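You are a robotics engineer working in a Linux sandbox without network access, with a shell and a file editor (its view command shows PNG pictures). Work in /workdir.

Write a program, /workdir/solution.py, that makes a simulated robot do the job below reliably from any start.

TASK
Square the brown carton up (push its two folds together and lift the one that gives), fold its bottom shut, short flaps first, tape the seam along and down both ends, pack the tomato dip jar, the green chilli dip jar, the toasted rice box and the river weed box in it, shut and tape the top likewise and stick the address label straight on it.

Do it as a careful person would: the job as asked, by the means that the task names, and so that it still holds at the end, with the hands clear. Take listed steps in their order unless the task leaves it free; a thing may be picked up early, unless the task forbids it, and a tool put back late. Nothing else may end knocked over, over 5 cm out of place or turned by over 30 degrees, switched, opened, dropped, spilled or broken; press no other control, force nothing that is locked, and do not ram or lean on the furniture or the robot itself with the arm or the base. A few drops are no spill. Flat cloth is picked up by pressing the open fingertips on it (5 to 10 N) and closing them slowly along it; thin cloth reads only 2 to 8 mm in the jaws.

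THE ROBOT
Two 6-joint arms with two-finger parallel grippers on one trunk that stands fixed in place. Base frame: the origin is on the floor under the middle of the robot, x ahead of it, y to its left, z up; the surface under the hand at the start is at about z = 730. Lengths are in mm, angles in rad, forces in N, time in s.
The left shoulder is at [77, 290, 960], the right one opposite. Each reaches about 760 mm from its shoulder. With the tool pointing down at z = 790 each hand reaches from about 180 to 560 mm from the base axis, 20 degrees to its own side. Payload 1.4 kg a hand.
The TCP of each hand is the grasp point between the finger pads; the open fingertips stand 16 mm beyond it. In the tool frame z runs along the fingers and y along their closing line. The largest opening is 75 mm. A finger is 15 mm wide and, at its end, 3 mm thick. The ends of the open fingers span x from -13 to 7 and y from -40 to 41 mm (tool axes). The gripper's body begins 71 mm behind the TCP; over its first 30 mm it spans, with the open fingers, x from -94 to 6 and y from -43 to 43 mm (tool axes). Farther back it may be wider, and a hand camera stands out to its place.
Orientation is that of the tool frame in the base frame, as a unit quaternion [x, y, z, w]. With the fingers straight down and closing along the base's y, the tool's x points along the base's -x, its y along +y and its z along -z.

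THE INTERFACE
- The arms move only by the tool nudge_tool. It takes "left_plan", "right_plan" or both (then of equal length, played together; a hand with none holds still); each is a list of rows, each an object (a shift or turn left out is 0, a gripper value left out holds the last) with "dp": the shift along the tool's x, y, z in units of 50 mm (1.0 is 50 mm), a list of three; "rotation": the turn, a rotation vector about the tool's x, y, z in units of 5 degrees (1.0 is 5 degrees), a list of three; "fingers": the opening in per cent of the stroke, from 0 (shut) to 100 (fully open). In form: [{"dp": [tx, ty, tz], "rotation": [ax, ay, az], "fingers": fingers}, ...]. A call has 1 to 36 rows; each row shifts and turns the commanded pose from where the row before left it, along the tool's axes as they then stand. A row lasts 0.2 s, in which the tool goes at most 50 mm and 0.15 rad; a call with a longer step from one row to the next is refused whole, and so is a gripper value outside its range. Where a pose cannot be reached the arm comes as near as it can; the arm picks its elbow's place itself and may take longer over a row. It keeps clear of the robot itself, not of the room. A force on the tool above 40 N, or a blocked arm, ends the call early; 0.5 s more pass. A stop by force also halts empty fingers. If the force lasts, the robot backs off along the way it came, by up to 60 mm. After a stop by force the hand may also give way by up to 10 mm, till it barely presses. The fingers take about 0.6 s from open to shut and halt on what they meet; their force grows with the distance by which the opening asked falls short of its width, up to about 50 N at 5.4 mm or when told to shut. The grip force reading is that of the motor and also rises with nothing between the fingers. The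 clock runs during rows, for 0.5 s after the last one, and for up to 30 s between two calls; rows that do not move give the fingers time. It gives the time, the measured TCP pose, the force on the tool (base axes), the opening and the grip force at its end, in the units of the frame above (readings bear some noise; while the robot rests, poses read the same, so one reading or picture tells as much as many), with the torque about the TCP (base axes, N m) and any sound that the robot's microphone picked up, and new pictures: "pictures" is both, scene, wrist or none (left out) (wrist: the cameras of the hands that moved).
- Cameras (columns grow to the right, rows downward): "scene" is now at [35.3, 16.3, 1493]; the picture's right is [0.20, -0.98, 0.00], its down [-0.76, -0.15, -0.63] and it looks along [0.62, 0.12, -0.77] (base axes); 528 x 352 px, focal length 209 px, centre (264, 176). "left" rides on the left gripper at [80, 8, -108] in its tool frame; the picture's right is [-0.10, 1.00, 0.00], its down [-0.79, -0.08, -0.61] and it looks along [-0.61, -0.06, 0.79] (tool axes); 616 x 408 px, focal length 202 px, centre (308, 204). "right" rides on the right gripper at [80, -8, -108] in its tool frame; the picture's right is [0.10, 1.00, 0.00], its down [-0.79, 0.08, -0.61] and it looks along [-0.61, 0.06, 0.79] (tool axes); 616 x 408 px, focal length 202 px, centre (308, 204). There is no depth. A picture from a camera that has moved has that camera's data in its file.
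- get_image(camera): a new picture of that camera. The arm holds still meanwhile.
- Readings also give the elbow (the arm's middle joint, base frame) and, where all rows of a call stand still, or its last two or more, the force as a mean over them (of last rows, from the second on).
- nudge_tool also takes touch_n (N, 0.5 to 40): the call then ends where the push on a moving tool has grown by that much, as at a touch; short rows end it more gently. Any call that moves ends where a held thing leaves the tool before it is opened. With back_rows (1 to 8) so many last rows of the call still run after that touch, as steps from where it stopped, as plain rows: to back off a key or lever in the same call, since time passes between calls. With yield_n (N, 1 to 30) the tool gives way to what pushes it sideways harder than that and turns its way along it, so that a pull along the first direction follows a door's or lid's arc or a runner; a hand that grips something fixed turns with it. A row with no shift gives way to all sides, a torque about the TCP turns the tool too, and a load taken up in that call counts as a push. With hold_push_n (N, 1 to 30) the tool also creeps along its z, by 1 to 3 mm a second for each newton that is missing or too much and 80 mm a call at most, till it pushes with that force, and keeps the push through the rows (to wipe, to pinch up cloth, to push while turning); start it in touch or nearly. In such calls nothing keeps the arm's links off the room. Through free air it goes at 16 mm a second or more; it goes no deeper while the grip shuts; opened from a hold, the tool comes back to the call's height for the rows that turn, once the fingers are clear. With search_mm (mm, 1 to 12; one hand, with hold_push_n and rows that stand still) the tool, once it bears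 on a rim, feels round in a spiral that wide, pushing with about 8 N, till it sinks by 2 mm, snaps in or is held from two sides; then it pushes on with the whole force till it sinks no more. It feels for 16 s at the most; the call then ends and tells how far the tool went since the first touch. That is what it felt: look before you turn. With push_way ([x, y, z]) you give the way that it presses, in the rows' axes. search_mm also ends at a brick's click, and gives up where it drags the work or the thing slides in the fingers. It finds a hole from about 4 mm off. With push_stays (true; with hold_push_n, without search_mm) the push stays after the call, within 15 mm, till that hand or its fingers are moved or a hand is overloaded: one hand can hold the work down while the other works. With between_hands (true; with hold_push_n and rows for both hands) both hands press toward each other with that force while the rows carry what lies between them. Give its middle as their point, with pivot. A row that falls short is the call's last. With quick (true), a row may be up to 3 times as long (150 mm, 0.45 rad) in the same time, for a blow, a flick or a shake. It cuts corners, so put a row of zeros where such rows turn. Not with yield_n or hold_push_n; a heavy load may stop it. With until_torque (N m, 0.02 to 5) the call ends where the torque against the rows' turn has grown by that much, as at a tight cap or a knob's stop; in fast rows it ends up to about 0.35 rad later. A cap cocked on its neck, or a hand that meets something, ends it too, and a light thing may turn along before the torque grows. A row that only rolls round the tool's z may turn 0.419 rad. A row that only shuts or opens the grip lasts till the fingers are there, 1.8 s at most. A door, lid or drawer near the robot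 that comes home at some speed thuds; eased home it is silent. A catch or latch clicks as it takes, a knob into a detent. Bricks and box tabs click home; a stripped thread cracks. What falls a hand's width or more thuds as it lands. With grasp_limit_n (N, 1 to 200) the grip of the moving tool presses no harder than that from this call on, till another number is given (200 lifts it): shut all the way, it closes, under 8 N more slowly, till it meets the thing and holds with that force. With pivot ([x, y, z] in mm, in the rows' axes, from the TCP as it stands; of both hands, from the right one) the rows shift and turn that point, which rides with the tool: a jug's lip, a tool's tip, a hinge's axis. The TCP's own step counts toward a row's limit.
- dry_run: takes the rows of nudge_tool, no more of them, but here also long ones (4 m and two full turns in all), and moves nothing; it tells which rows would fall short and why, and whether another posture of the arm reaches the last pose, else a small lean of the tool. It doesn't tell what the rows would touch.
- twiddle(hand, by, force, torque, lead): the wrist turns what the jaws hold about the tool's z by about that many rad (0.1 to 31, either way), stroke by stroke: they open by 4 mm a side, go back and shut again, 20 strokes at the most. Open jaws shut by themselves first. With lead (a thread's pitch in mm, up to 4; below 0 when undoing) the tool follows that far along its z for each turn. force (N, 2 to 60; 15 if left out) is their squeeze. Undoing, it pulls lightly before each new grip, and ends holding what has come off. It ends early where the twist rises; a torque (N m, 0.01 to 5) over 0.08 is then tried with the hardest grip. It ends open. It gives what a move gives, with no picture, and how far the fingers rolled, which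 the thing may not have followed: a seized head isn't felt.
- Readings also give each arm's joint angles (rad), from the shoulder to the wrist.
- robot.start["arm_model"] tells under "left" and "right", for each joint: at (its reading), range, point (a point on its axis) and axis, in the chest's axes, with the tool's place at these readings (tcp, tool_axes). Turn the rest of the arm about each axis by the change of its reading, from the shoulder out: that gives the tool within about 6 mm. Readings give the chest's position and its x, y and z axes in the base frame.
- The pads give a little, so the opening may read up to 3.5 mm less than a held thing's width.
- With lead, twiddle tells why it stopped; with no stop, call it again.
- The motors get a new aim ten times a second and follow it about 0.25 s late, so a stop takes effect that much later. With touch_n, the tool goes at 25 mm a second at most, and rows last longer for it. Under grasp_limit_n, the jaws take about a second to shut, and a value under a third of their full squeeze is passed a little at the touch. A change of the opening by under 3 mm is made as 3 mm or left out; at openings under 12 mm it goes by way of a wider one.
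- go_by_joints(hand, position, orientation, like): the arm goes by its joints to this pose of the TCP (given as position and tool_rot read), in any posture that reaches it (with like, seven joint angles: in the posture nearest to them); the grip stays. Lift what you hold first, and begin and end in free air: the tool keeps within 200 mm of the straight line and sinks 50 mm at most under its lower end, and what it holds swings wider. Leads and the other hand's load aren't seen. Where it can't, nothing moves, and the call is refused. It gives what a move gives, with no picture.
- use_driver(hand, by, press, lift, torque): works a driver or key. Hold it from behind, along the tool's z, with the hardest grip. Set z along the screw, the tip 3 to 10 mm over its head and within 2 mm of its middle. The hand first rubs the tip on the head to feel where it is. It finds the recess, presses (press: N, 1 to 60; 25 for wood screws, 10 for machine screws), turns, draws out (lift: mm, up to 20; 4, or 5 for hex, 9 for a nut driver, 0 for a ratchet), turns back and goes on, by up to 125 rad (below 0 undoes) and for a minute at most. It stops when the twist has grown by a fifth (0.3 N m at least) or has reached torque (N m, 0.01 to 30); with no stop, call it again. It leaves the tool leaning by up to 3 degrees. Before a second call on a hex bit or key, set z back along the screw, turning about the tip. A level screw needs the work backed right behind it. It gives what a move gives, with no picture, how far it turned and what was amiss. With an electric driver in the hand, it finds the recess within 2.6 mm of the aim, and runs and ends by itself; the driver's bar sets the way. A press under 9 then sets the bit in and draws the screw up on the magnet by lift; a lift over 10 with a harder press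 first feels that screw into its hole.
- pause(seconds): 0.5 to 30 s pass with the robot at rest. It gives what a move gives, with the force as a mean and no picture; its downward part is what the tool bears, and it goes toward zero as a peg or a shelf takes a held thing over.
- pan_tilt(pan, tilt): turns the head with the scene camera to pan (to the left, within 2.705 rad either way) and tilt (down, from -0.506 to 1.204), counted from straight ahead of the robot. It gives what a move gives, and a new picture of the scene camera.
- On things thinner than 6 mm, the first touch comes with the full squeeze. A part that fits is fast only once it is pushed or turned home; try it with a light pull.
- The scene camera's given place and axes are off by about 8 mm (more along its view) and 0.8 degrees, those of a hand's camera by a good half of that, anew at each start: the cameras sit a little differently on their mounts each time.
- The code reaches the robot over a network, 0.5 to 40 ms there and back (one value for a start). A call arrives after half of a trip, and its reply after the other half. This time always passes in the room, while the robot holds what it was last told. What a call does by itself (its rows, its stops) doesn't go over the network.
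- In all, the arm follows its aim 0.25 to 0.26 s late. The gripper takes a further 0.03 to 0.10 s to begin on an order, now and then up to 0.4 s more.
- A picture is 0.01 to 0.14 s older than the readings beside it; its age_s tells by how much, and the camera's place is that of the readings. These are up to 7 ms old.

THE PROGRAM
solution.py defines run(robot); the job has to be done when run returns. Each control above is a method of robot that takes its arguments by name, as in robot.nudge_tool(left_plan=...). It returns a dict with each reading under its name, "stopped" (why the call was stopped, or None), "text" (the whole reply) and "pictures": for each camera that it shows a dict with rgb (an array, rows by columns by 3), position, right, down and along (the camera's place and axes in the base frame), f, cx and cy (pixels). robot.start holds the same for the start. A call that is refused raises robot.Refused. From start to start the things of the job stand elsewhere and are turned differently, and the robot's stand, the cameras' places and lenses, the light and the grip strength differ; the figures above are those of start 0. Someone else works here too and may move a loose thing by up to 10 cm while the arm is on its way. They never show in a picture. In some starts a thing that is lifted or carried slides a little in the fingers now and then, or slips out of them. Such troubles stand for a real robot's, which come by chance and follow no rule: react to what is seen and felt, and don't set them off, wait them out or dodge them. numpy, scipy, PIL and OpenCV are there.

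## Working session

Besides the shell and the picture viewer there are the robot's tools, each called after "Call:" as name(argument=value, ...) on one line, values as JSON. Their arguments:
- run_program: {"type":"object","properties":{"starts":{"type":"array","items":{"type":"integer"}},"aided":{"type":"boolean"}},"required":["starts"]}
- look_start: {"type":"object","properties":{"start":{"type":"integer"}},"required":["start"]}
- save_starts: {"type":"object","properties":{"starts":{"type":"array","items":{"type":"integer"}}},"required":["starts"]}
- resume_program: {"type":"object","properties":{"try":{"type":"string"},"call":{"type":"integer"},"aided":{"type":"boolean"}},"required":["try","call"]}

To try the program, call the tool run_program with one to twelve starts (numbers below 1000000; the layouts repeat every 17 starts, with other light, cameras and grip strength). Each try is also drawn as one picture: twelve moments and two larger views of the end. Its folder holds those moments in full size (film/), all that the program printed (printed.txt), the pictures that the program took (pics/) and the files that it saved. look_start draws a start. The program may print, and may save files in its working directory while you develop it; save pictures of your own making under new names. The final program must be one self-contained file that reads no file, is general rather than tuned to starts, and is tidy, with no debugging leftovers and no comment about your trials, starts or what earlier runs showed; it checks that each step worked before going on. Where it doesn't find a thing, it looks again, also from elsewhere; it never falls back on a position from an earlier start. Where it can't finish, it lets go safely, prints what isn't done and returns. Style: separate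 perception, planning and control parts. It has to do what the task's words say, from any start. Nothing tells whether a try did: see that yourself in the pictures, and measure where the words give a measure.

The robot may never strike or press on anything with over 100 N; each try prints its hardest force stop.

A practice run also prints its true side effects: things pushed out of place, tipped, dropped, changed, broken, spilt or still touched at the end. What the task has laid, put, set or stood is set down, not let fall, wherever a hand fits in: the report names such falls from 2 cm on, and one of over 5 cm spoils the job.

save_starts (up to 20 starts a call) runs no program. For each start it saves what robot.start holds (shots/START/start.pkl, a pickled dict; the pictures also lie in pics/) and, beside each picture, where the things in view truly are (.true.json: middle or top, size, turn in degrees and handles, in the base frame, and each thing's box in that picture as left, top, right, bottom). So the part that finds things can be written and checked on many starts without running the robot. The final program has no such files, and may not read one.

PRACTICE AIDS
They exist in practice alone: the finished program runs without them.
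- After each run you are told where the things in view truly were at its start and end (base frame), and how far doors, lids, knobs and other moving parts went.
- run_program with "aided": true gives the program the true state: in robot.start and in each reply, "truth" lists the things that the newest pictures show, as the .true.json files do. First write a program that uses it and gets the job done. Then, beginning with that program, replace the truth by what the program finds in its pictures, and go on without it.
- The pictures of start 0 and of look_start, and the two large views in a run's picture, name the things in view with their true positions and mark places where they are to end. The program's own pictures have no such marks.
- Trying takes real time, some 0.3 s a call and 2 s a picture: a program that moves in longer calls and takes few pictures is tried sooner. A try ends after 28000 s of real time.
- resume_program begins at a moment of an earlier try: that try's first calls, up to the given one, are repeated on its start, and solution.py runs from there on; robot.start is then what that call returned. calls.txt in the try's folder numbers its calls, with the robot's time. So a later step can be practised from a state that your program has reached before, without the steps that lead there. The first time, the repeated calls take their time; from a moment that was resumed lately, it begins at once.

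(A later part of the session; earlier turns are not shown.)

```bash
cd /workdir && ls && wc -l src/*.py devh.py fake.py x.py lib.py old/*.py && cat mk.sh && cat x.py
```

```text
__pycache__
crop.py
devh.py
fake.py
forces.py
last.sh
lib.py
maps.py
mk.sh
mkworlds.py
mont.py
old
pics
runs
shots
solution.py
src
start0
summ.py
t.py
things.pkl
view.py
worlds.pkl
x.py
   510 src/10_geometry.py
   323 src/20_perception.py
   135 src/25_finding.py
   193 src/30_planning.py
   292 src/35_plans.py
   241 src/40_control.py
    88 src/45_eyes.py
   129 src/50_hands.py
   212 src/60_job.py
   147 devh.py
    40 fake.py
     5 x.py
    39 lib.py
    68 old/cal1.py
    38 old/cal2.py
    28 old/cal3.py
    25 old/cal4.py
    27 old/cal5.py
    32 old/cal6.py
   110 old/dev.py
    31 old/kin.py
    28 old/plib.py
    14 old/stiff.py
    21 old/t_survey.py
    34 old/x1.py
   223 old/xlib.py
  3033 total
cat src/*.py devh.py x.py > solution.py && python fake.py "$@"
def main(j):
    j.survey(); j.mark('survey')
    j.make_room(); j.mark('room')
    j.square(); j.mark('square')
    j.upend('bottom'); j.bring_to_place('bottom'); j.mark('upend')
```

```bash
cd /workdir && cat src/00*.py src/10_geometry.py
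```

```text
import copy

import cv2
import numpy as np
from scipy.ndimage import find_objects, map_coordinates
from scipy.spatial.transform import Rotation

# ======================================================================
# Geometry: poses, the arm's kinematics and the shapes of the things
# ======================================================================

TABLE = 730.0
PLATE_FRONT, PLATE_TOP = 175.0, 896.0
X, Y, Z = np.eye(3)


class Trouble(Exception):
    """A step did not work."""


def vec(*values):
    return np.array(values, float)


def norm(v):
    return np.linalg.norm(v, axis=-1)


def unit(v):
    return np.asarray(v, float) / norm(v)[..., None]


def cross(a, b):
    return a[..., [1, 2, 0]] * b[..., [2, 0, 1]] - a[..., [2, 0, 1]] * b[..., [1, 2, 0]]


def apply(R, v):
    v = np.asarray(v, float)
    return v @ R.T if R.ndim == 2 else (R @ v[..., None])[..., 0]


def about(axis, radians):
    """Rotations about one of the three coordinate axes."""
    R = np.zeros(np.shape(radians) + (3, 3))
    i, j = (axis + 1) % 3, (axis + 2) % 3
    R[..., axis, axis] = 1
    R[..., i, i] = R[..., j, j] = np.cos(radians)
    R[..., j, i] = np.sin(radians)
    R[..., i, j] = -R[..., j, i]
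    return R


def rx(degrees):
    return about(0, np.radians(degrees))


def ry(degrees):
    return about(1, np.radians(degrees))


def rz(degrees):
    return about(2, np.radians(degrees))


def sin(degrees):
    return np.sin(np.radians(degrees))


def cos(degrees):
    return np.cos(np.radians(degrees))


def exp_rot(v):
    return Rotation.from_rotvec(np.reshape(v, (-1, 3))).as_matrix().reshape(np.shape(v) + (3,))


def log_rot(R):
    return Rotation.from_matrix(R).as_rotvec()


def wrap(degrees, period=360):
    return (degrees + period / 2) % period - period / 2


def heading(v):
    return np.degrees(np.arctan2(v[..., 1], v[..., 0]))


def axes(z, x):
    """The frame whose z is given and whose x is nearest to the given one."""
    z = unit(z)
    x = unit(x - z * (x * z).sum(-1, keepdims=True))
    return np.stack(np.broadcast_arrays(x, cross(z, x), z), -1)


def down(yaw=0, pitch=0, roll=0):
    """Fingers down, pitched forward, headed by yaw and rolled about themselves."""
    return rz(yaw) @ ry(-pitch) @ np.diag([-1.0, 1, -1]) @ rz(roll)


def grid(*ranges):
    """All combinations of the values, as one flat array for each range."""
    return [g.ravel().astype(float) for g in np.meshgrid(*ranges, indexing="ij")]


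class Pose:
    """A place and an orientation, or an array of them."""

    def __init__(self, p=(0, 0, 0), R=np.eye(3)):
        p, R = np.asarray(p, float), np.asarray(R, float)
        if p.shape[:-1] != R.shape[:-2]:
            shape = np.broadcast_shapes(p.shape[:-1], R.shape[:-2])
            p, R = np.broadcast_to(p, shape + (3,)), np.broadcast_to(R, shape + (3, 3))
        self.p, self.R = p, R

    @staticmethod
    def stack(poses, axis=0):
        return Pose(np.stack(np.broadcast_arrays(*[pose.p for pose in poses]), axis),
                    np.stack(np.broadcast_arrays(*[pose.R for pose in poses]), axis))

    def __mul__(self, other):
        return Pose(self(other.p), self.R @ other.R)

    def __call__(self, points):
        return apply(self.R, points) + self.p

    def __getitem__(self, index):
        return Pose(self.p[index], self.R[index])

    def __len__(self):
        return len(self.p)

    def inverse(self):
        R = np.swapaxes(self.R, -1, -2)
        return Pose(-apply(R, self.p), R)

    def local(self, points):
        return apply(np.swapaxes(self.R, -1, -2), points - self.p)

    def moved(self, shift):
        return Pose(self.p + shift, self.R)

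    def backed(self, distance):
        """Drawn back along its own z."""
        return self.moved(-distance * self.R[..., 2])

    def turned(self, R, centre):
        return Pose(centre + apply(R, self.p - centre), R @ self.R)

    def towards(self, other, part):
        part = np.asarray(part, float)[..., None]
        return Pose(self.p + (other.p - self.p) * part,
                    self.R @ exp_rot(log_rot(self.R.T @ other.R) * part))

    def gap(self, other):
        """Distance in mm and angle in radians to another pose."""
        cosine = ((self.R * other.R).sum((-1, -2)) - 1) / 2
        return norm(other.p - self.p), np.arccos(np.clip(cosine, -1, 1))


def twist(before, after):
    """The shift and the turn, in base axes, from one pose to another."""
    return np.concatenate([after.p - before.p, log_rot(after.R @ before.R.T)])


def twisted(pose, change):
    return Pose(pose.p + change[:3], exp_rot(change[3:6]) @ pose.R)


def on_table(x, y, yaw, height=0.0):
    return Pose(np.stack(np.broadcast_arrays(x, y, TABLE + height), -1), rz(yaw))


FINGERTIP = vec(0, 0, 16)


def finger_outline():
    """Points on the four long edges of the shut fingers, in the tool's frame; the tip's corners first."""
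    z, back, side = grid(range(16, -40, -2), (0, 1), (1, -1))
    x = np.where(back, np.interp(-z, (-16, 0, 20, 35, 45), (-13, -22, -42, -62, -94)), 6.5)
    return np.column_stack([x, side * np.interp(-z, (-16, 20, 55), (3, 10, 25)), z])


FINGER = finger_outline()


def foremost(R, way):
    """The corner of the shut fingertips that leads along a way."""
    return FINGER[np.argmax(apply(np.swapaxes(R, -1, -2), way) @ FINGER[:4].T, -1)]


def tip_pose(point, R, tip=FINGERTIP):
    """The tool pose that puts a point of the tool at a place."""
    return Pose(point - apply(R, tip), R)


class Chain:
    """An arm's kinematics as its motors tell them."""
    JOINTS = [0, 1, 3, 4, 5, 6]
    SHOULDER, UPPER, FORE, WRIST, HAND = 20.0, 264.0, vec(245, 0, 60), 74.0, vec(44, 0, 166.3)
    FOLDED_ELBOW = 2.55
    TOOL = np.array([[0.0, 0, 1], [0, 1, 0], [-1, 0, 0]])

    def __init__(self, name, model):
        self.side = 1 if name == "right" else -1
        self.base = vec(60, -300 * self.side, 960)
        self.low, self.high = np.array(model["range"])[self.JOINTS].T
        self.high[2] = min(self.high[2], self.FOLDED_ELBOW)

    def links(self, q):
        """The tool's pose, and a point and the direction of each joint's axis."""
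        q = np.moveaxis(q, -1, 0)
        yaw = about(2, self.side * q[0])
        upper = yaw @ about(1, q[1])
        fore = upper @ about(1, q[2] - np.pi / 2)
        link = fore @ about(1, q[3])
        wrist = link @ about(2, self.side * (np.pi / 2 - q[4]))
        tool = wrist @ about(0, self.side * q[5]) @ self.TOOL
        points = self.base + np.cumsum(np.stack(
            [0 * yaw[..., 0], self.SHOULDER * yaw[..., 0], self.UPPER * upper[..., 2],
             fore @ self.FORE, self.WRIST * link[..., 0], 0 * yaw[..., 0]], -2), -2)
        directions = np.stack([self.side * yaw[..., 2], yaw[..., 1], yaw[..., 1], yaw[..., 1],
                               -self.side * link[..., 2], self.side * wrist[..., 0]], -2)
        return Pose(points[..., 5, :] + tool @ self.HAND, tool), points, directions

    def forward(self, q):
        return self.links(q)[0]

    def inverse(self, pose):
        """Joint angles for poses, regardless of their ranges, and the reach that is to spare."""
        wrist = pose(-self.HAND) - self.base
        yaw = np.arctan2(wrist[..., 1], wrist[..., 0])
        R = about(2, -yaw) @ pose.R @ self.TOOL.T
        pitch = np.arctan2(-R[..., 2, 0], R[..., 0, 0])
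        swing = np.arcsin(np.clip(R[..., 1, 0], -1, 1))
        roll = np.arctan2(-R[..., 1, 2], R[..., 1, 1])
        ahead = norm(wrist[..., :2]) - self.SHOULDER - self.WRIST * np.cos(pitch)
        up = wrist[..., 2] + self.WRIST * np.sin(pitch)
        span, fore = np.hypot(ahead, up), norm(self.FORE)
        bend = np.arccos(np.clip((span ** 2 - self.UPPER ** 2 - fore ** 2) / (2 * self.UPPER * fore), -1, 1))
        shoulder = np.arctan2(ahead, up) - np.arctan2(fore * np.sin(bend), self.UPPER + fore * np.cos(bend))
        elbow = bend + np.arctan2(self.FORE[2], self.FORE[0])
        q = [self.side * yaw, shoulder, elbow, pitch - shoulder - elbow + np.pi / 2,
             np.pi / 2 - self.side * swing, self.side * roll]
        return np.stack(q, -1), self.UPPER + fore - span


class ArmModel:
    """The true arm: the chain with its calibration, its flex and its camera's mount."""
    STIFFNESS = vec(80, 80, 80, 10.5, 10.5, 10.5)
    FLEX = 0.15 / STIFFNESS
    GIVE = 1 / STIFFNESS + FLEX
    SAG = np.radians([0, 0.3, 0.4, 1.0, 1.0, 0])
    SPREAD = np.concatenate([np.radians([0.6, 0.5, 0.9, 3.5, 2.5, 1.3]), [20] * 3,
                             [3, 3, 6], np.radians([0.5] * 3)])

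    def __init__(self, chain, mount):
        self.chain, self.given_mount = chain, mount
        self.calibration = np.zeros(15)

    def sag(self, q):
        tool, points, directions = self.chain.links(q)
        hand, forearm = tool((-40, 0, -110))[..., None, :], points[..., 2:4, :].mean(-2, keepdims=True)
        lever = -cross(directions, hand - points)[..., 2]
        lever[..., :3] -= cross(directions, forearm - points)[..., :3, 2]
        return self.SAG * lever / 300

    def true_joints(self, q_read):
        return q_read + self.calibration[:6] + self.sag(q_read)

    def read_joints(self, q):
        return q - self.calibration[:6] - self.sag(q)

    def links(self, q):
        tool, points, directions = self.chain.links(q)
        shift = self.calibration[6:9]
        return tool.moved(shift), points + shift, directions

    def forward(self, q):
        return self.links(q)[0]

    def inverse(self, pose):
        """Joint angles for poses, and how far (rad) they stay within the arm's limits."""
        q, spare = self.chain.inverse(pose.moved(-self.calibration[6:9]))
        return q, np.minimum(self.margin(q), spare / 80)

    def margin(self, q):
        offset = self.calibration[:6]
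        return np.minimum(q - self.chain.low - np.maximum(offset, 0),
                          self.chain.high + np.minimum(offset, 0) - q).min(-1)

    def torques(self, q, force, at=(0, 0, 0)):
        """Joint torques with which a point of the tool exerts a force."""
        tool, points, directions = self.links(q)
        return cross(directions, tool(at)[..., None, :] - points) @ np.asarray(force, float) / 1000

    def stiffness(self, q, at):
        """Force per mm at a point of the tool."""
        levers = self.torques(q, np.eye(3), at)
        return np.linalg.inv(1000 * levers.T @ (levers * self.GIVE[:, None]))

    def mount(self, calibration=None):
        c = self.calibration if calibration is None else calibration
        return self.given_mount * Pose(c[9:12], exp_rot(c[12:15]))

    def camera(self, q_sagged, calibration):
        tool = self.chain.forward(q_sagged + calibration[:6]).moved(calibration[6:9])
        return tool * self.mount(calibration)


class Solid:
    """A box, or an upright cylinder, about the origin of its pose."""
    CORNERS = np.column_stack(grid((-1, 1), (-1, 1), (-1, 1)))

    def __init__(self, pose, size, cylinder=False):
        self.pose, self.half, self.cylinder = pose, vec(*size) / 2, cylinder

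    def placed(self, pose):
        return Solid(pose * self.pose, 2 * self.half, self.cylinder)

    def distance(self, points):
        local = np.abs(self.pose.local(points))
        if self.cylinder:
            local[..., 0], local[..., 1] = np.hypot(local[..., 0], local[..., 1]), 0
        beyond = local - self.half
        return norm(np.maximum(beyond, 0)) + np.minimum(beyond.max(-1), 0)

    def hides(self, eye, points):
        """Whether the solid stands between an eye and each of some points."""
        start = self.pose.local(eye)
        way = self.pose.local(points) - start + 1e-9
        first, second = (-self.half - start) / way, (self.half - start) / way
        entry, leaving = np.minimum(first, second).max(-1), np.maximum(first, second).min(-1)
        return (entry < leaving) & (leaving > 0) & (entry < 0.98)

    def vertices(self):
        if self.cylinder:
            angle, z = grid(range(0, 360, 15), (-1, 1))
            return self.pose(np.column_stack([1.005 * cos(angle), 1.005 * sin(angle), z]) * self.half)
        return self.pose(self.CORNERS * self.half)

    def balls(self, spacing=30):
        """Balls (x, y, z, radius) that stand in for the solid while it is carried."""
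        radius = min(self.half.min(), spacing / 2)
        points = np.column_stack(grid(*[np.linspace(radius - h, h - radius, 1 + int(np.ceil(
            2 * (h - radius) / spacing))) for h in self.half]))
        if self.cylinder:
            points[:, :2] *= np.minimum(1, (self.half[0] - radius) / (norm(points[:, :2]) + 1e-6))[:, None]
        return np.column_stack([self.pose(points), np.full(len(points), radius)])


def block(xs, ys, zs):
    """The box that spans three ranges."""
    low, high = vec(xs, ys, zs).T
    return Solid(Pose((low + high) / 2), high - low)


def distance(solids, points):
    """The distance of each point from the nearest of some solids."""
    return np.min([solid.distance(points) for solid in solids] + [np.full(np.shape(points)[:-1], 500.0)], 0)


class Thing:
    """A rigid thing: the solids that fill it, and those (marks) that show its paints."""
    PRINT = 0.0

    def __init__(self, name, shape, paints=(), marks=None, turns=range(0, 180, 15)):
        self.name, self.shape, self.paints, self.turns = name, shape, paints, turns
        self.marks, self.pose = marks or shape, on_table(0, 0, 0)

    def at(self, pose):
        other = copy.copy(self)
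        other.pose = pose
        return other

    def changed(self, change):
        return self.at(twisted(self.pose, change))

    def bodies(self):
        return [self.pose(mark.vertices()) for mark in self.marks]

    def solids(self):
        return [solid.placed(self.pose) for solid in self.shape]

    def balls(self, frame):
        """Balls that stand in for the thing, in the frame of the hand that carries it."""
        return np.vstack([solid.placed(frame.inverse()).balls(24) for solid in self.solids()])


class Jar(Thing):
    def __init__(self, name, paint):
        super().__init__(name, [Solid(Pose((0, 0, 33)), (52, 52, 66), True)], [paint],
                         [Solid(Pose((0, 0, 58.5)), (43.5, 43.5, 15), True)], turns=[0])


class Packet(Thing):
    """A small box. A white print, so many mm long, parts its paint."""
    PRINT = 50.0

    def __init__(self, name, paint, size):
        middle = Pose((0, 0, size[2] / 2))
        super().__init__(name, [Solid(middle, size)], [paint, "white"], [Solid(middle, vec(*size) - (1, 1.5, 1))])


GOODS = [Jar("tomato dip jar", "red"), Jar("green chilli dip jar", "green"),
         Packet("river weed box", "teal", (45, 85, 35)), Packet("toasted rice box", "yellow", (45, 75, 40))]


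class Label(Thing):
    """The address label. Its y runs along it, away from the end that overhangs the feeder."""
    WIDTH, LENGTH, FEEDER_TOP = 76.0, 114.0, 75.0

    def __init__(self):
        super().__init__("address label", [Solid(Pose(), (self.WIDTH + 1, self.LENGTH + 1, 0.2))], ["white"])
        self.pose = on_table(0, 0, 0, self.FEEDER_TOP)

    def feeder(self):
        return Thing("label feeder", [block((-60, 60), (-34, 84), (-self.FEEDER_TOP, 0))]).at(self.pose)


class Gun(Thing):
    """The tape gun. Its frame is under its middle as it lies, x toward its head."""
    ROLLER, ROLLER_RADIUS = vec(141, -50, 29), 12.0
    WEIGHT, BALANCE = 4.3, vec(30, -5, 25)
    ROLL, HANDLE = vec(38, 10, 29), vec(-86.5, -17, 29)

    def __init__(self):
        shape = [Solid(Pose(self.ROLL), (105, 105, 56), True), Solid(Pose(self.HANDLE), (134, 22, 36)),
                 Solid(Pose(self.ROLLER), (24, 24, 56), True), Solid(Pose((118, -26, 29), rz(-55)), (50, 20, 56)),
                 Solid(Pose((0, -3, 3)), (70, 50, 6))]
        marks = [Solid(Pose(self.ROLL + (0, 0, 25)), (73, 73, 1), True), Solid(Pose(self.HANDLE), (127.5, 17.5, 29.5))]
        super().__init__("tape gun", shape, ["red"], marks, turns=range(0, 360, 8))


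class Carton(Thing):
    """The carton. Its frame lies in the middle of the squared walls: x runs from the
    left wall to the right, y from the bottom to the top, z from front to back."""
    LENGTH, WIDTH, CARD, FLAP = 210.0, 150.0, 3.5, 75.0
    HINGE = {"front": 48.0, "right": 44.5, "back": 48.0, "left": 44.5}
    ENDS = {"bottom": -1, "top": 1}
    HALF = vec(LENGTH / 2 + CARD, 48 + CARD / 2, WIDTH / 2 + CARD)
    FLAT = 2.1

    def __init__(self, pose=on_table(0, 0, 0, HALF[2] + 2.2), shear=FLAT):
        self.name, self.paints, self.turns = "carton", ["card", "tape"], range(0, 180, 6)
        self.pose, self.shear = pose, shear
        self.flaps = {(wall, end): 0.0 for wall in self.HINGE for end in self.ENDS}

    def folded(self, flaps=(), shear=None):
        other = copy.copy(self)
        other.flaps, other.shear = {**self.flaps, **dict(flaps)}, self.shear if shear is None else shear
        return other

    def changed(self, change):
        """After the pose, a change may go on with the shear and the eight flaps."""
        other = super().changed(change)
        if len(change) == 6:
            return other
        return other.folded(zip(self.flaps, np.add(list(self.flaps.values()), change[7:])), self.shear + change[6])

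    def corners(self):
        """The four upright creases: front left, front right, back right, back left."""
        a, b = vec(-self.LENGTH / 2, 0, -self.WIDTH / 2), vec(self.LENGTH / 2, 0, -self.WIDTH / 2)
        side = self.WIDTH * vec(cos(self.shear), 0, sin(self.shear))
        return [a, b, b + side, a + side]

    def wall(self, name):
        """A wall's frame in the carton's: x along it, y up it, z inward. Also its length."""
        corners, i = self.corners(), list(self.HINGE).index(name)
        a, b = corners[i], corners[(i + 1) % 4]
        R = ry(-(0, self.shear, 180, self.shear + 180)[i])
        return Pose((a + b) / 2 - R[:, 2] * self.CARD / 2, R), norm(b - a)

    def hinge(self, name, end, angle=None):
        sign = self.ENDS[end]
        angle = self.flaps[name, end] if angle is None else angle
        return Pose((0, sign * self.HINGE[name], 0), np.diag([sign, sign, 1.0]) @ rx(angle))

    def flap(self, name, end, angle=None):
        """A flap's frame in the room: at its hinge, y out along it, z to its inner face."""
        return self.pose * self.wall(name)[0] * self.hinge(name, end, angle)

    def panels(self):
        """The twelve boards as solids in the carton's frame."""
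        panels = {}
        for name, hinge in self.HINGE.items():
            frame, length = self.wall(name)
            panels[name, "wall"] = Solid(frame, (length, 2 * hinge, self.CARD))
            for end in self.ENDS:
                panels[name, end] = Solid(frame * self.hinge(name, end) * Pose((0, self.FLAP / 2, 0)),
                                          (length - 2 * self.CARD, self.FLAP, self.CARD))
        return panels

    LOOSE = np.concatenate([[10, 10, 2], np.radians([1.5, 1.5, 6]), [6], [6] * 8])

    def standing(self, place, end):
        """Its pose on a place with that end up: the bottom while all is open, or the top once the bottom is shut."""
        height = self.HINGE["front"] + self.FLAP + 0.5 if end == "bottom" else self.HALF[1]
        return place * Pose(height * Z, rx(90 * self.ENDS[end]))

    def outline(self):
        """Points round the flat carton, in its frame."""
        x, y = grid(np.linspace(-105, 255, 9), np.linspace(-123, 123, 7))
        return np.column_stack([x, y, 0 * x + 6 - self.HALF[2]])[(np.abs(x - 75) > 179) | (np.abs(y) > 122)]

    @property
    def shape(self):
        return list(self.panels().values())

    marks = shapecat: 'src/00*.py': No such file or directory
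```

```bash
cd /workdir && cat src/20_perception.py src/25_finding.py
```

```text
# ======================================================================
# Perception: pictures, silhouettes and calibration
# ======================================================================

# The middle and the half width of each paint, in log(red / green) and log(blue / green).
PAINTS = {"table": (-0.20, -0.15, 0.12, 0.11), "card": (0.24, -0.40, 0.16, 0.27),
          "tape": (0.48, -0.90, 0.19, 0.36), "red": (1.15, -0.12, 0.50, 0.30),
          "green": (-0.65, -0.55, 0.35, 0.24), "yellow": (0.16, -1.10, 0.15, 0.48),
          "teal": (-0.90, 0.00, 0.46, 0.17), "white": (0.00, -0.04, 0.13, 0.16)}


class View:
    """One picture, with the camera's pose (x right, y down, z ahead)."""

    def __init__(self, name, picture):
        self.name, self.rgb = name, np.asarray(picture["rgb"])
        self.f, self.centre = picture["f"], vec(picture["cx"], picture["cy"])
        R = np.array([picture["right"], picture["down"], picture["along"]], float).T
        self.given = Pose(picture["position"], Rotation.from_matrix(R).as_matrix())
        self.pose, self.q, self.opening = self.given, None, None
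        self.cast, self.table_level = np.zeros(2), 135.0
        self.blockers, self.screens = np.zeros((0, 4)), []
        self.cache = {}

    def project(self, points, pose=None):
        local = (pose or self.pose).local(points)
        depth = local[..., 2]
        return local[..., :2] / np.maximum(depth, 8)[..., None] * self.f + self.centre, depth

    def at_height(self, pixels, z):
        flat = (np.asarray(pixels, float) - self.centre) / self.f
        rays = np.concatenate([flat, np.ones_like(flat[..., :1])], -1) @ self.pose.R.T
        return self.pose.p + rays * ((z - self.pose.p[2]) / np.minimum(rays[..., 2:], -1e-3))

    @staticmethod
    def sample(image, pixels, outside=np.nan):
        return map_coordinates(image, [pixels[..., 1] - 0.5, pixels[..., 0] - 0.5], order=1, cval=outside)

    def colours(self):
        if "colours" not in self.cache:
            self.cache["colours"] = cv2.GaussianBlur(self.rgb.astype(np.float32), (0, 0), 0.6)
        return self.cache["colours"]

    def chroma(self):
        logs = np.log(self.colours() + 4)
        return logs[..., [0, 2]] - logs[..., 1:2] - self.cast

    def likeness(self, *paints):
        """For each pixel, from 0 to 1, how much it looks like one of the paints."""
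        for paint in set(paints) - set(self.cache):
            off = (((self.chroma() - PAINTS[paint][:2]) / PAINTS[paint][2:]) ** 2).sum(-1)
            self.cache[paint] = (1 / (1 + off ** 3)).astype(np.float32)
            if paint == "white":
                self.cache[paint] *= np.clip(self.colours()[..., 1] / self.table_level * 3 - 2.2, 0, 1)
        return np.maximum.reduce([self.cache[paint] for paint in paints])

    def balance(self):
        """The camera's colour cast and its brightness, as the green table shows them."""
        chroma, level = self.chroma() - PAINTS["table"][:2], self.colours()[..., 1]
        cast = np.zeros(2)
        for width in (0.13, 0.08, 0.06):
            table = (norm(chroma - cast) < width) & (level > 60)
            if table.sum() < 400:
                return self.cast, self.table_level
            cast = np.median(chroma[table], 0)
        return self.cast + cast, float(np.median(level[table]))

    def sees(self, points, border=4):
        """Whether points lie in the picture with no screen and no part of the robot before them."""
        pixels, depth = self.project(points)
        free = (depth > 25) & (np.abs(pixels - self.centre) < self.centre - border).all(-1)
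        rays, balls = points - self.pose.p, self.blockers[:, :3] - self.pose.p
        free &= self.pose.p[0] + rays[..., 0] * np.clip(
            (self.pose.p[2] - PLATE_TOP) / np.maximum(-rays[..., 2], 1), 0, 1) > PLATE_FRONT + 4
        for screen in self.screens:
            free &= ~screen.hides(self.pose.p, points)
        along = unit(rays) @ balls.T
        aside = np.sqrt(np.maximum((balls ** 2).sum(1) - along ** 2, 0))
        hidden = (aside < self.blockers[:, 3] + 2) & (along > 0) & (along < norm(rays)[..., None] + 5)
        return free & ~hidden[..., norm(balls) > self.blockers[:, 3] + 15].any(-1)

    def share(self, points, *paints):
        """The part of some points that shows a paint, and the part of them that is in sight."""
        seen = self.sees(points)
        values = self.sample(self.likeness(*paints), self.project(points[seen])[0], 0)
        return (float((values > 0.5).mean()) if seen.any() else 0.0), float(seen.mean())


def derivative(function, values, h=1e-4):
    """The derivatives of an array function, one for each value along the first axis."""
    at = function(values)
    return np.array([(function(values + h * e) - at) / h for e in np.eye(len(values))]).reshape(-1, *at.shape)


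class Sighting:
    """The outer silhouette of some convex bodies in one view, and the edges found near it."""

    def __init__(self, view, pose, bodies, paints, reach):
        self.view, self.pose = view, pose
        self.trace(bodies)
        self.pixels, depth = view.project(self.points, pose)
        self.scale = view.f / np.maximum(depth, 25)
        self.shifts, self.found = np.zeros(len(depth)), np.zeros(len(depth), bool)
        self.good = self.found
        if len(depth):
            self.seek(paints, np.clip(reach * np.median(self.scale), 2, 45))

    def trace(self, bodies):
        """Set points along the silhouette; each is a blend of two of the bodies' vertices."""
        vertices = np.vstack(bodies)
        pixels, depth = self.view.project(vertices, self.pose)
        ends, owners = [], []
        for k, first in enumerate(np.cumsum([0] + [len(body) for body in bodies[:-1]])):
            hull = first + cv2.convexHull(np.float32(pixels[first:first + len(bodies[k])]), returnPoints=False)[:, 0]
            ends += zip(hull, np.roll(hull, -1))
            owners += [k] * len(hull)
        (a, b), owners = np.array(ends).T, np.array(owners)
        length = norm(pixels[b] - pixels[a]) + 1e-9
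        normals = (pixels[b] - pixels[a])[:, ::-1] * (1, -1) / length[:, None]
        step = 2.5 if self.view.name == "scene" else 5.0
        counts = np.minimum(length / step + 0.75, 60).astype(int) * (np.minimum(depth[a], depth[b]) > 8)
        edge = np.repeat(np.arange(len(a)), counts)
        part = (np.arange(len(edge)) - np.repeat(np.cumsum(counts) - counts, counts) + 0.5) / counts[edge]
        blend = np.eye(len(vertices))[a[edge]] * (1 - part[:, None]) + np.eye(len(vertices))[b[edge]] * part[:, None]
        points = blend @ vertices
        outside = self.view.project(points, self.pose)[0] + 2.5 * normals[edge]
        beyond = outside @ normals.T - (pixels[a] * normals).sum(1)
        covered = (np.maximum.reduceat(beyond, np.unique(owners, return_index=True)[1], 1) < 1).any(1)
        keep = ~covered & self.view.sees(points)
        self.blend, self.points, self.normals = blend[keep], points[keep], normals[edge][keep]

    def seek(self, paints, reach):
        """Find across the silhouette where the paint ends, then the exact place of that edge."""
        offsets = np.arange(-round(reach) - 2, round(reach) + 2.1, 0.5)
        line = self.pixels[:, None] + offsets[:, None] * self.normals[:, None]
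        profile = self.view.sample(self.view.likeness(*paints), line)
        steps = np.nan_to_num(profile[:, :-8] + profile[:, 2:-6] - profile[:, 6:-2] - profile[:, 8:]) / 2
        best = np.argmax(steps - 0.2 * np.abs(offsets[4:-4]) / reach, 1)
        rows, window = np.arange(len(best))[:, None], best[:, None] + np.arange(9)
        colours = np.stack([self.view.sample(channel, line[rows, window], 0)
                            for channel in np.moveaxis(self.view.colours(), -1, 0)], -1)
        contrast = colours[:, :1] - colours[:, -1:]
        cover = ((colours - colours[:, -1:]) * contrast).sum(-1) / ((contrast ** 2).sum(-1) + 1e-3)
        self.shifts = offsets[best] + 0.5 * (np.clip(cover, -0.2, 1.2).sum(1) - 0.5)
        self.found = steps[rows[:, 0], best] > 0.4

    def gradients(self, pose, points):
        """How each point's picture moves outward as the point moves in the room."""
        local = pose.local(points)
        depth = np.maximum(local[:, 2:], 8)
        along = -(self.normals * local[:, :2]).sum(1, keepdims=True) / depth
        return np.hstack([self.normals, along]) * self.view.f / depth @ pose.R.T

    def by_camera(self, pose, points):
        """The same for the camera's shift and turn, both in base axes."""
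        gradients = self.gradients(pose, points)
        return np.hstack([-gradients, -cross(points - pose.p, gradients)])


def leeway(shift, turn, lift=0.2, tilt=0.1):
    """How far a thing's pose may be off: in mm and degrees, along the table and off it."""
    return vec(shift, shift, lift, *np.radians([tilt, tilt, turn]))


class Fit:
    """A thing, changed till its silhouette lies on the edges in some views.

    The spread tells how far each of its values may be off, and the reach how far (mm)
    edges are sought at first. Each view's camera may give a little, too."""
    VIEW_SPREAD = leeway(1.0, 0.2, 1.0, 0.2)

    def __init__(self, views, thing, spread, reach, view_spread=VIEW_SPREAD):
        count = len(spread)
        prior = np.diag(1 / np.concatenate([spread, *[view_spread] * len(views)]) ** 2)
        x = np.zeros(len(prior))
        for reach in [*np.geomspace(reach, 4, 2 + int(3 * np.log(reach / 4))), 4]:
            bodies = thing.changed(x[:count]).bodies()
            motions = derivative(lambda change: np.vstack(thing.changed(change).bodies()), x[:count])
            self.sightings, J = [], []
            for i, view in enumerate(views):
                own = slice(count + 6 * i, count + 6 * i + 6)
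                sighting = Sighting(view, twisted(view.pose, x[own]), bodies, thing.paints, reach)
                rows = np.zeros((len(sighting.points), len(x)))
                rows[:, :count] = (sighting.blend @ motions * sighting.gradients(
                    sighting.pose, sighting.points)).sum(-1).T
                rows[:, own] = sighting.by_camera(sighting.pose, sighting.points)
                self.sightings.append(sighting)
                J.append(rows)
            x, errors, self.information = self.solve(x, np.vstack(J), prior, reach)
        self.change, self.cameras = x[:count], x[count:].reshape(-1, 6)
        self.thing = thing.changed(self.change)
        for sighting, own in zip(self.sightings, np.split(errors, np.cumsum([len(rows) for rows in J]))):
            sighting.good = sighting.found & (np.abs(own) < 1 + 1.2 * sighting.scale)
        self.count = sum(sighting.good.sum() for sighting in self.sightings)
        self.quality = self.count / (len(errors) + 3)

    def solve(self, x, J, prior, reach):
        shifts, found, scale = (np.concatenate([getattr(sighting, name) for sighting in self.sightings])
                                for name in ("shifts", "found", "scale"))
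        width = 0.4 + scale * reach / 6
        step = np.zeros(len(x))
        for loose in (4, 2, 1, 1):
            weights = found / (1 + ((J @ step - shifts) / (loose * width)) ** 2) ** 1.5 / (2 * width ** 2)
            information = J.T @ (J * weights[:, None]) + prior
            step = np.linalg.solve(information, J.T @ (weights * shifts) - prior @ x)
        return x + step, J @ step - shifts, information

    def doubt(self):
        """How far each value may still be off."""
        return np.sqrt(np.diag(np.linalg.inv(self.information)))[:len(self.change)]


def shut_fingertip(view, guess):
    """The pixel of the shut fingers' tip, or None."""
    left, top = guess.astype(int) - (22, 22)
    patch = view.rgb[top:top + 56, left:left + 45].astype(np.float32).max(2)
    finger = np.percentile(patch[-6:], 15)
    ground = np.median(patch[:12])
    if ground < finger + 50 or np.percentile(patch[:8], 2) < (ground + finger) / 2:
        return None
    cover = np.clip((ground - patch) / (ground - finger), 0, 1)
    labels = cv2.connectedComponents((cover > 0.5).astype(np.uint8))[1]
    blob = labels == labels[-1, np.argmax(cv2.blur(cover, (9, 1))[-1])]
    row = np.argmax(blob.any(1))
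    if not 6 < row < 42 or blob[row + 8].sum() > 16:
        return None
    columns = np.nonzero(blob[row + 1:row + 7])[1]
    column = int(round(columns.mean()))
    return vec(left + columns.mean() + 0.5, top + row + 2 - cover[row - 2:row + 2, column].sum())


class Calibration:
    """Fits both arms' errors and all cameras' mounts to views of things on the table."""
    SCENE_SPREAD = leeway(6, 0.8, 14, 0.8)
    SEEN_TIP = vec(5.0, 0, 16)
    HOME = vec(0, 0.45, 1.45, 1.25, 1.57, 0)
    PARTS = {"left": slice(0, 15), "right": slice(15, 30), "scene": slice(30, 36)}

    def __init__(self, models):
        self.models, self.scene = models, np.zeros(6)

    def camera(self, view, values=None):
        if view.name == "scene":
            values = self.scene if values is None else values
            return view.given * Pose(values[:3], exp_rot(values[3:]))
        model = self.models[view.name]
        return model.camera(view.q, model.calibration if values is None else values)

    def place(self, view):
        """Give a view its calibrated pose; a hand in its own picture moves with it."""
        pose = self.camera(view)
        if view.name != "scene":
            view.blockers[:, :3] = (pose * view.pose.inverse())(view.blockers[:, :3])
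        view.pose = pose

    def fit(self, views, things, doubt):
        """Calibrate cameras that may be off by doubt (mm) and put the things right.

        Returns the views that were of use."""
        matches = []
        for view in views:
            fits = [Fit([view], thing, leeway(min(doubt, 4), 1), 2.5 * doubt + 4, leeway(doubt, doubt / 4, doubt, doubt / 4))
                    for thing in things]
            found = [(k, fit.sightings[0], fit.thing.pose.local(fit.sightings[0].points))
                     for k, fit in enumerate(fits) if fit.count > 12 and fit.quality > 0.6]
            matches += [(view, found)] * bool(found)
        tips = {hand: [shut_fingertip(view, view.project(self.SEEN_TIP, model.given_mount)[0])
                       for view in views if view.name == hand and view.opening < 1]
                for hand, model in self.models.items()}
        x = np.concatenate([*[model.calibration for model in self.models.values()], self.scene])
        for _ in range(4):
            step = self.step(x, [thing.pose for thing in things], matches, tips)
            x -= step[:36]
            for thing, (dx, dy, turn) in zip(things, step[36:].reshape(-1, 3)):
                thing.pose = twisted(thing.pose, -vec(dx, dy, 0, 0, 0, turn))
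        for hand, model in self.models.items():
            model.calibration = x[self.PARTS[hand]].copy()
        self.scene = x[self.PARTS["scene"]].copy()
        for view in views:
            self.place(view)
        return [view for view, _ in matches]

    def step(self, x, poses, matches, tips):
        spread = np.concatenate([ArmModel.SPREAD, ArmModel.SPREAD, self.SCENE_SPREAD])
        H = np.diag(1 / np.concatenate([spread, [100, 100, 0.5] * len(poses)]) ** 2)
        g = np.concatenate([x / spread ** 2, np.zeros(3 * len(poses))])
        for view, found in matches:
            part, rows = self.PARTS[view.name], []
            pose = self.camera(view, x[part])
            by_values = derivative(lambda values: twist(pose, self.camera(view, values)), x[part]).T
            for k, sighting, local in found:
                points = poses[k](local)
                errors = ((view.project(points, pose)[0] - sighting.pixels) * sighting.normals).sum(1) - sighting.shifts
                gradients, by_camera = sighting.gradients(pose, points), sighting.by_camera(pose, points)
                J = np.zeros((len(points), len(g)))
                J[:, part] = by_camera @ by_values
                J[:, 36 + 3 * k:39 + 3 * k] = np.column_stack([gradients[:, :2], cross(points - poses[k].p, gradients)[:, 2]])
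                rows.append((np.column_stack([by_camera * Fit.VIEW_SPREAD, errors, J])
                             / (0.7 + sighting.scale[:, None]))[sighting.good])
            noise, errors, J = np.split(np.vstack(rows), [6, 7], 1)
            both = np.hstack([errors, J])
            both = both.T @ (both - noise @ np.linalg.solve(noise.T @ noise + np.eye(6), noise.T @ both))
            both /= 1 + max(0, both[0, 0] / len(errors) - 0.3)
            H += both[1:, 1:]
            g += both[1:, 0]
        for hand, model in self.models.items():
            part = self.PARTS[hand]
            found = [tip for tip in tips[hand] if tip is not None]
            view = next((view for view, _ in matches if view.name == hand), None)

            def extra(values):
                shift = model.chain.forward(self.HOME + values[:6]).p - model.chain.forward(self.HOME).p
                errors = (shift + values[6:9]) / 5
                if view is None or len(found) < 2:
                    return errors
                pixel = view.project(self.SEEN_TIP, model.mount(values))[0]
                return np.concatenate([errors, (pixel - np.median(found, 0)) / 0.7])
            J = derivative(extra, x[part]).T
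            H[part, part] += J.T @ J
            g[part] += J.T @ extra(x[part])
        return np.linalg.solve(H, g)


# ======================================================================
# Perception: finding the table and the things on it
# ======================================================================

class Table:
    """The green table and what bounds it. Its x points to the wall, its y to the left."""

    def __init__(self, view):
        x, y = np.meshgrid(np.arange(0, 1250, 4.0), np.arange(-1000, 700, 4.0), indexing="ij")
        points = np.stack([x, y, 0 * x + TABLE], -1)
        pixels = view.project(points)[0]
        green, white = (view.sample(view.likeness(paint), pixels, 0) > 0.5 for paint in ("table", "white"))
        green = cv2.morphologyEx(green.astype(np.uint8), cv2.MORPH_OPEN, np.ones((3, 3)))
        labels = cv2.connectedComponents(cv2.dilate(green, np.ones((7, 7))))[1] * green
        if not green.any():
            raise Trouble("the table is not in sight")
        top = points[labels == np.argmax(np.bincount(labels[labels > 0])), :2]
        middle, size, angle = cv2.minAreaRect(np.float32(top))
        yaw = wrap(angle + 90 * (size[0] > size[1]), 180)
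        self.pose, self.half = on_table(*middle, yaw), vec(min(size), max(size)) / 2
        if not (200 < self.half[0] and self.half[1] < 600):
            raise Trouble("the table is not wholly in sight")
        self.leaflet = self.find_leaflet(self.pose.local(points), white)

    def find_leaflet(self, local, white):
        """The pose of the foot of the instruction sheet that leans at the back, and its width."""
        white = white & (np.abs(local[..., :2]) < self.half - 10).all(-1)
        labels = cv2.connectedComponents(cv2.morphologyEx(white.astype(np.uint8), cv2.MORPH_CLOSE, np.ones((3, 3))))[1]
        blobs = [local[labels == k] for k in range(1, labels.max() + 1)]
        sheet = max(blobs, key=lambda blob: np.ptp(blob[:, 1]), default=np.zeros((1, 3)))
        if np.ptp(sheet[:, 1]) < 250:
            return self.pose * Pose((self.half[0] - 200, 0, 0)), 2 * self.half[1]
        front = np.percentile(sheet[:, 0], 1)
        foot = sheet[sheet[:, 0] < front + 35, 1]
        return self.pose * Pose((front, (foot.min() + foot.max()) / 2, 0)), np.ptp(foot)

    def inset(self, points):
        """How far points lie within the table's edges."""
        return (self.half - np.abs(self.pose.local(points)[..., :2])).min(-1)

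    def in_use(self, point):
        """Whether a point lies over the table and not behind the leaflet's foot."""
        local, span = self.leaflet[0].local(point), self.leaflet[1]
        return self.inset(point) > -15 and (local[0] < 30 or abs(local[1]) > span / 2)

    def solids(self):
        """The wall, the leaflet, and room for whatever stands on the table to the left."""
        (depth, width), (foot, span) = self.half, self.leaflet
        return [Solid(self.pose * Pose((depth + 100, 0, 300)), (200, 2400, 800)),
                Solid(foot * Pose(vec(0, 0, 0), ry(26)) * Pose((30, 0, 150)), (64, span + 10, 304)),
                Solid(self.pose * Pose((0, width + 335, 0)), (2 * depth, 600, 80)),
                Solid(self.pose * Pose((130, width + 580, 0)), (2 * depth - 200, 600, 440))]


def silhouette(view, bodies):
    mask = np.zeros(view.rgb.shape[:2], np.uint8)
    for body in bodies:
        hull = cv2.convexHull(np.int32(np.clip(16 * (view.project(body)[0] - 0.5), -1e6, 1e6)))
        cv2.fillConvexPoly(mask, hull, 1, shift=4)
    return mask > 0


def patches(view, paint, gap):
    """The convex outlines of a paint's patches; parts that are under gap pixels apart count as one."""
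    painted = cv2.morphologyEx(np.uint8(view.likeness(paint) > 0.5), cv2.MORPH_OPEN, np.ones((2, 2)), anchor=(0, 0))
    labels = cv2.connectedComponents(cv2.dilate(painted, np.ones((gap, gap))))[1]
    return [cv2.convexHull(cv2.findNonZero(np.uint8(labels[window] == k) & painted[window])
                           + (window[1].start, window[0].start))
            for k, window in enumerate(find_objects(labels), 1)]


def search(view, thing, allowed, turns=None):
    """Seek a thing anywhere on the table, resting as it did. Returns the best fit, or None."""
    bodies = thing.bodies()
    anchor = (np.vstack(bodies) if isinstance(thing, Carton) else bodies[0]).mean(0)
    area = cv2.contourArea(cv2.convexHull(np.float32(np.vstack(bodies)[:, :2])))
    labels, places, guesses = np.zeros(view.rgb.shape[:2], np.int32), [], []
    for outline in patches(view, thing.paints[0], 1 + int(thing.PRINT * view.f / (view.pose.p[2] - anchor[2] + 60))):
        moments = cv2.moments(outline)
        if moments["m00"] > 10:
            place = view.at_height(vec(moments["m10"], moments["m01"]) / moments["m00"] + 0.5, anchor[2])
            if 0.12 < moments["m00"] * (norm(place - view.pose.p) / view.f) ** 2 / area < 8 and allowed(place):
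                places.append(place)
                cv2.fillConvexPoly(labels, outline, len(places))
    sizes = np.bincount(labels.ravel())
    for place in places:
        for turn in thing.turns if turns is None else turns:
            mask = silhouette(view, [(body - anchor) @ rz(turn).T + place for body in bodies])
            touched = np.unique(labels[mask])
            overlap = (mask & (labels > 0)).sum() / (mask.sum() + sizes[touched[touched > 0]].sum() + 1)
            guesses.append((overlap, thing.pose.turned(rz(turn), anchor).moved(place - anchor)))
    guesses.sort(key=lambda guess: -guess[0])
    fits = [Fit([view], thing.at(pose), leeway(15, 12), 30 if area > 2e4 else 14)
            for overlap, pose in guesses[:4] if overlap > max(0.15, 0.7 * guesses[0][0])]
    fits = [fit for fit in fits if fit.quality > 0.45 and fit.count > 7 and allowed(fit.thing.pose.p)]
    return max(fits, key=lambda fit: fit.quality, default=None)


def right_way_round(view, carton):
    """The flat carton, turned so that the slits between its flaps lie where they are seen."""
    def darkness(guess):
        x, y = np.meshgrid(np.arange(33, 58, 2.0), [-110, -95, -80, -65, 65, 80, 95, 110])
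        points = guess.pose(np.stack([x, y, 0 * x + 10 - Carton.HALF[2]], -1))
        level = view.sample(view.colours()[..., 0], view.project(points)[0])
        return np.nanmedian(1 - level.min(1) / level.max(1))
    other = carton.at(carton.pose.turned(rz(180), carton.pose((Carton.WIDTH / 2, 0, 0))))
    return max((carton, other), key=darkness)


class World:
    """What is known of the room: the table, and the things by their names."""
    TOP = Thing("table", [block((100, 1600), (-1200, 1200), (-200, 0))])

    def __init__(self):
        self.table, self.things = None, {"table": self.TOP}

    def __getitem__(self, name):
        return self.things[name]

    def put(self, thing):
        self.things[thing.name] = thing
        return thing

    def set_table(self, table):
        self.table = table
        self.put(Thing("surroundings", table.solids()).at(Pose()))

    def solids(self, *without):
        return [solid for name, thing in self.things.items() if name not in without for solid in thing.solids()]

    def goods(self):
        """The goods that are still on the table."""
        return [self.things[good.name] for good in GOODS if good.name in self.things]
```

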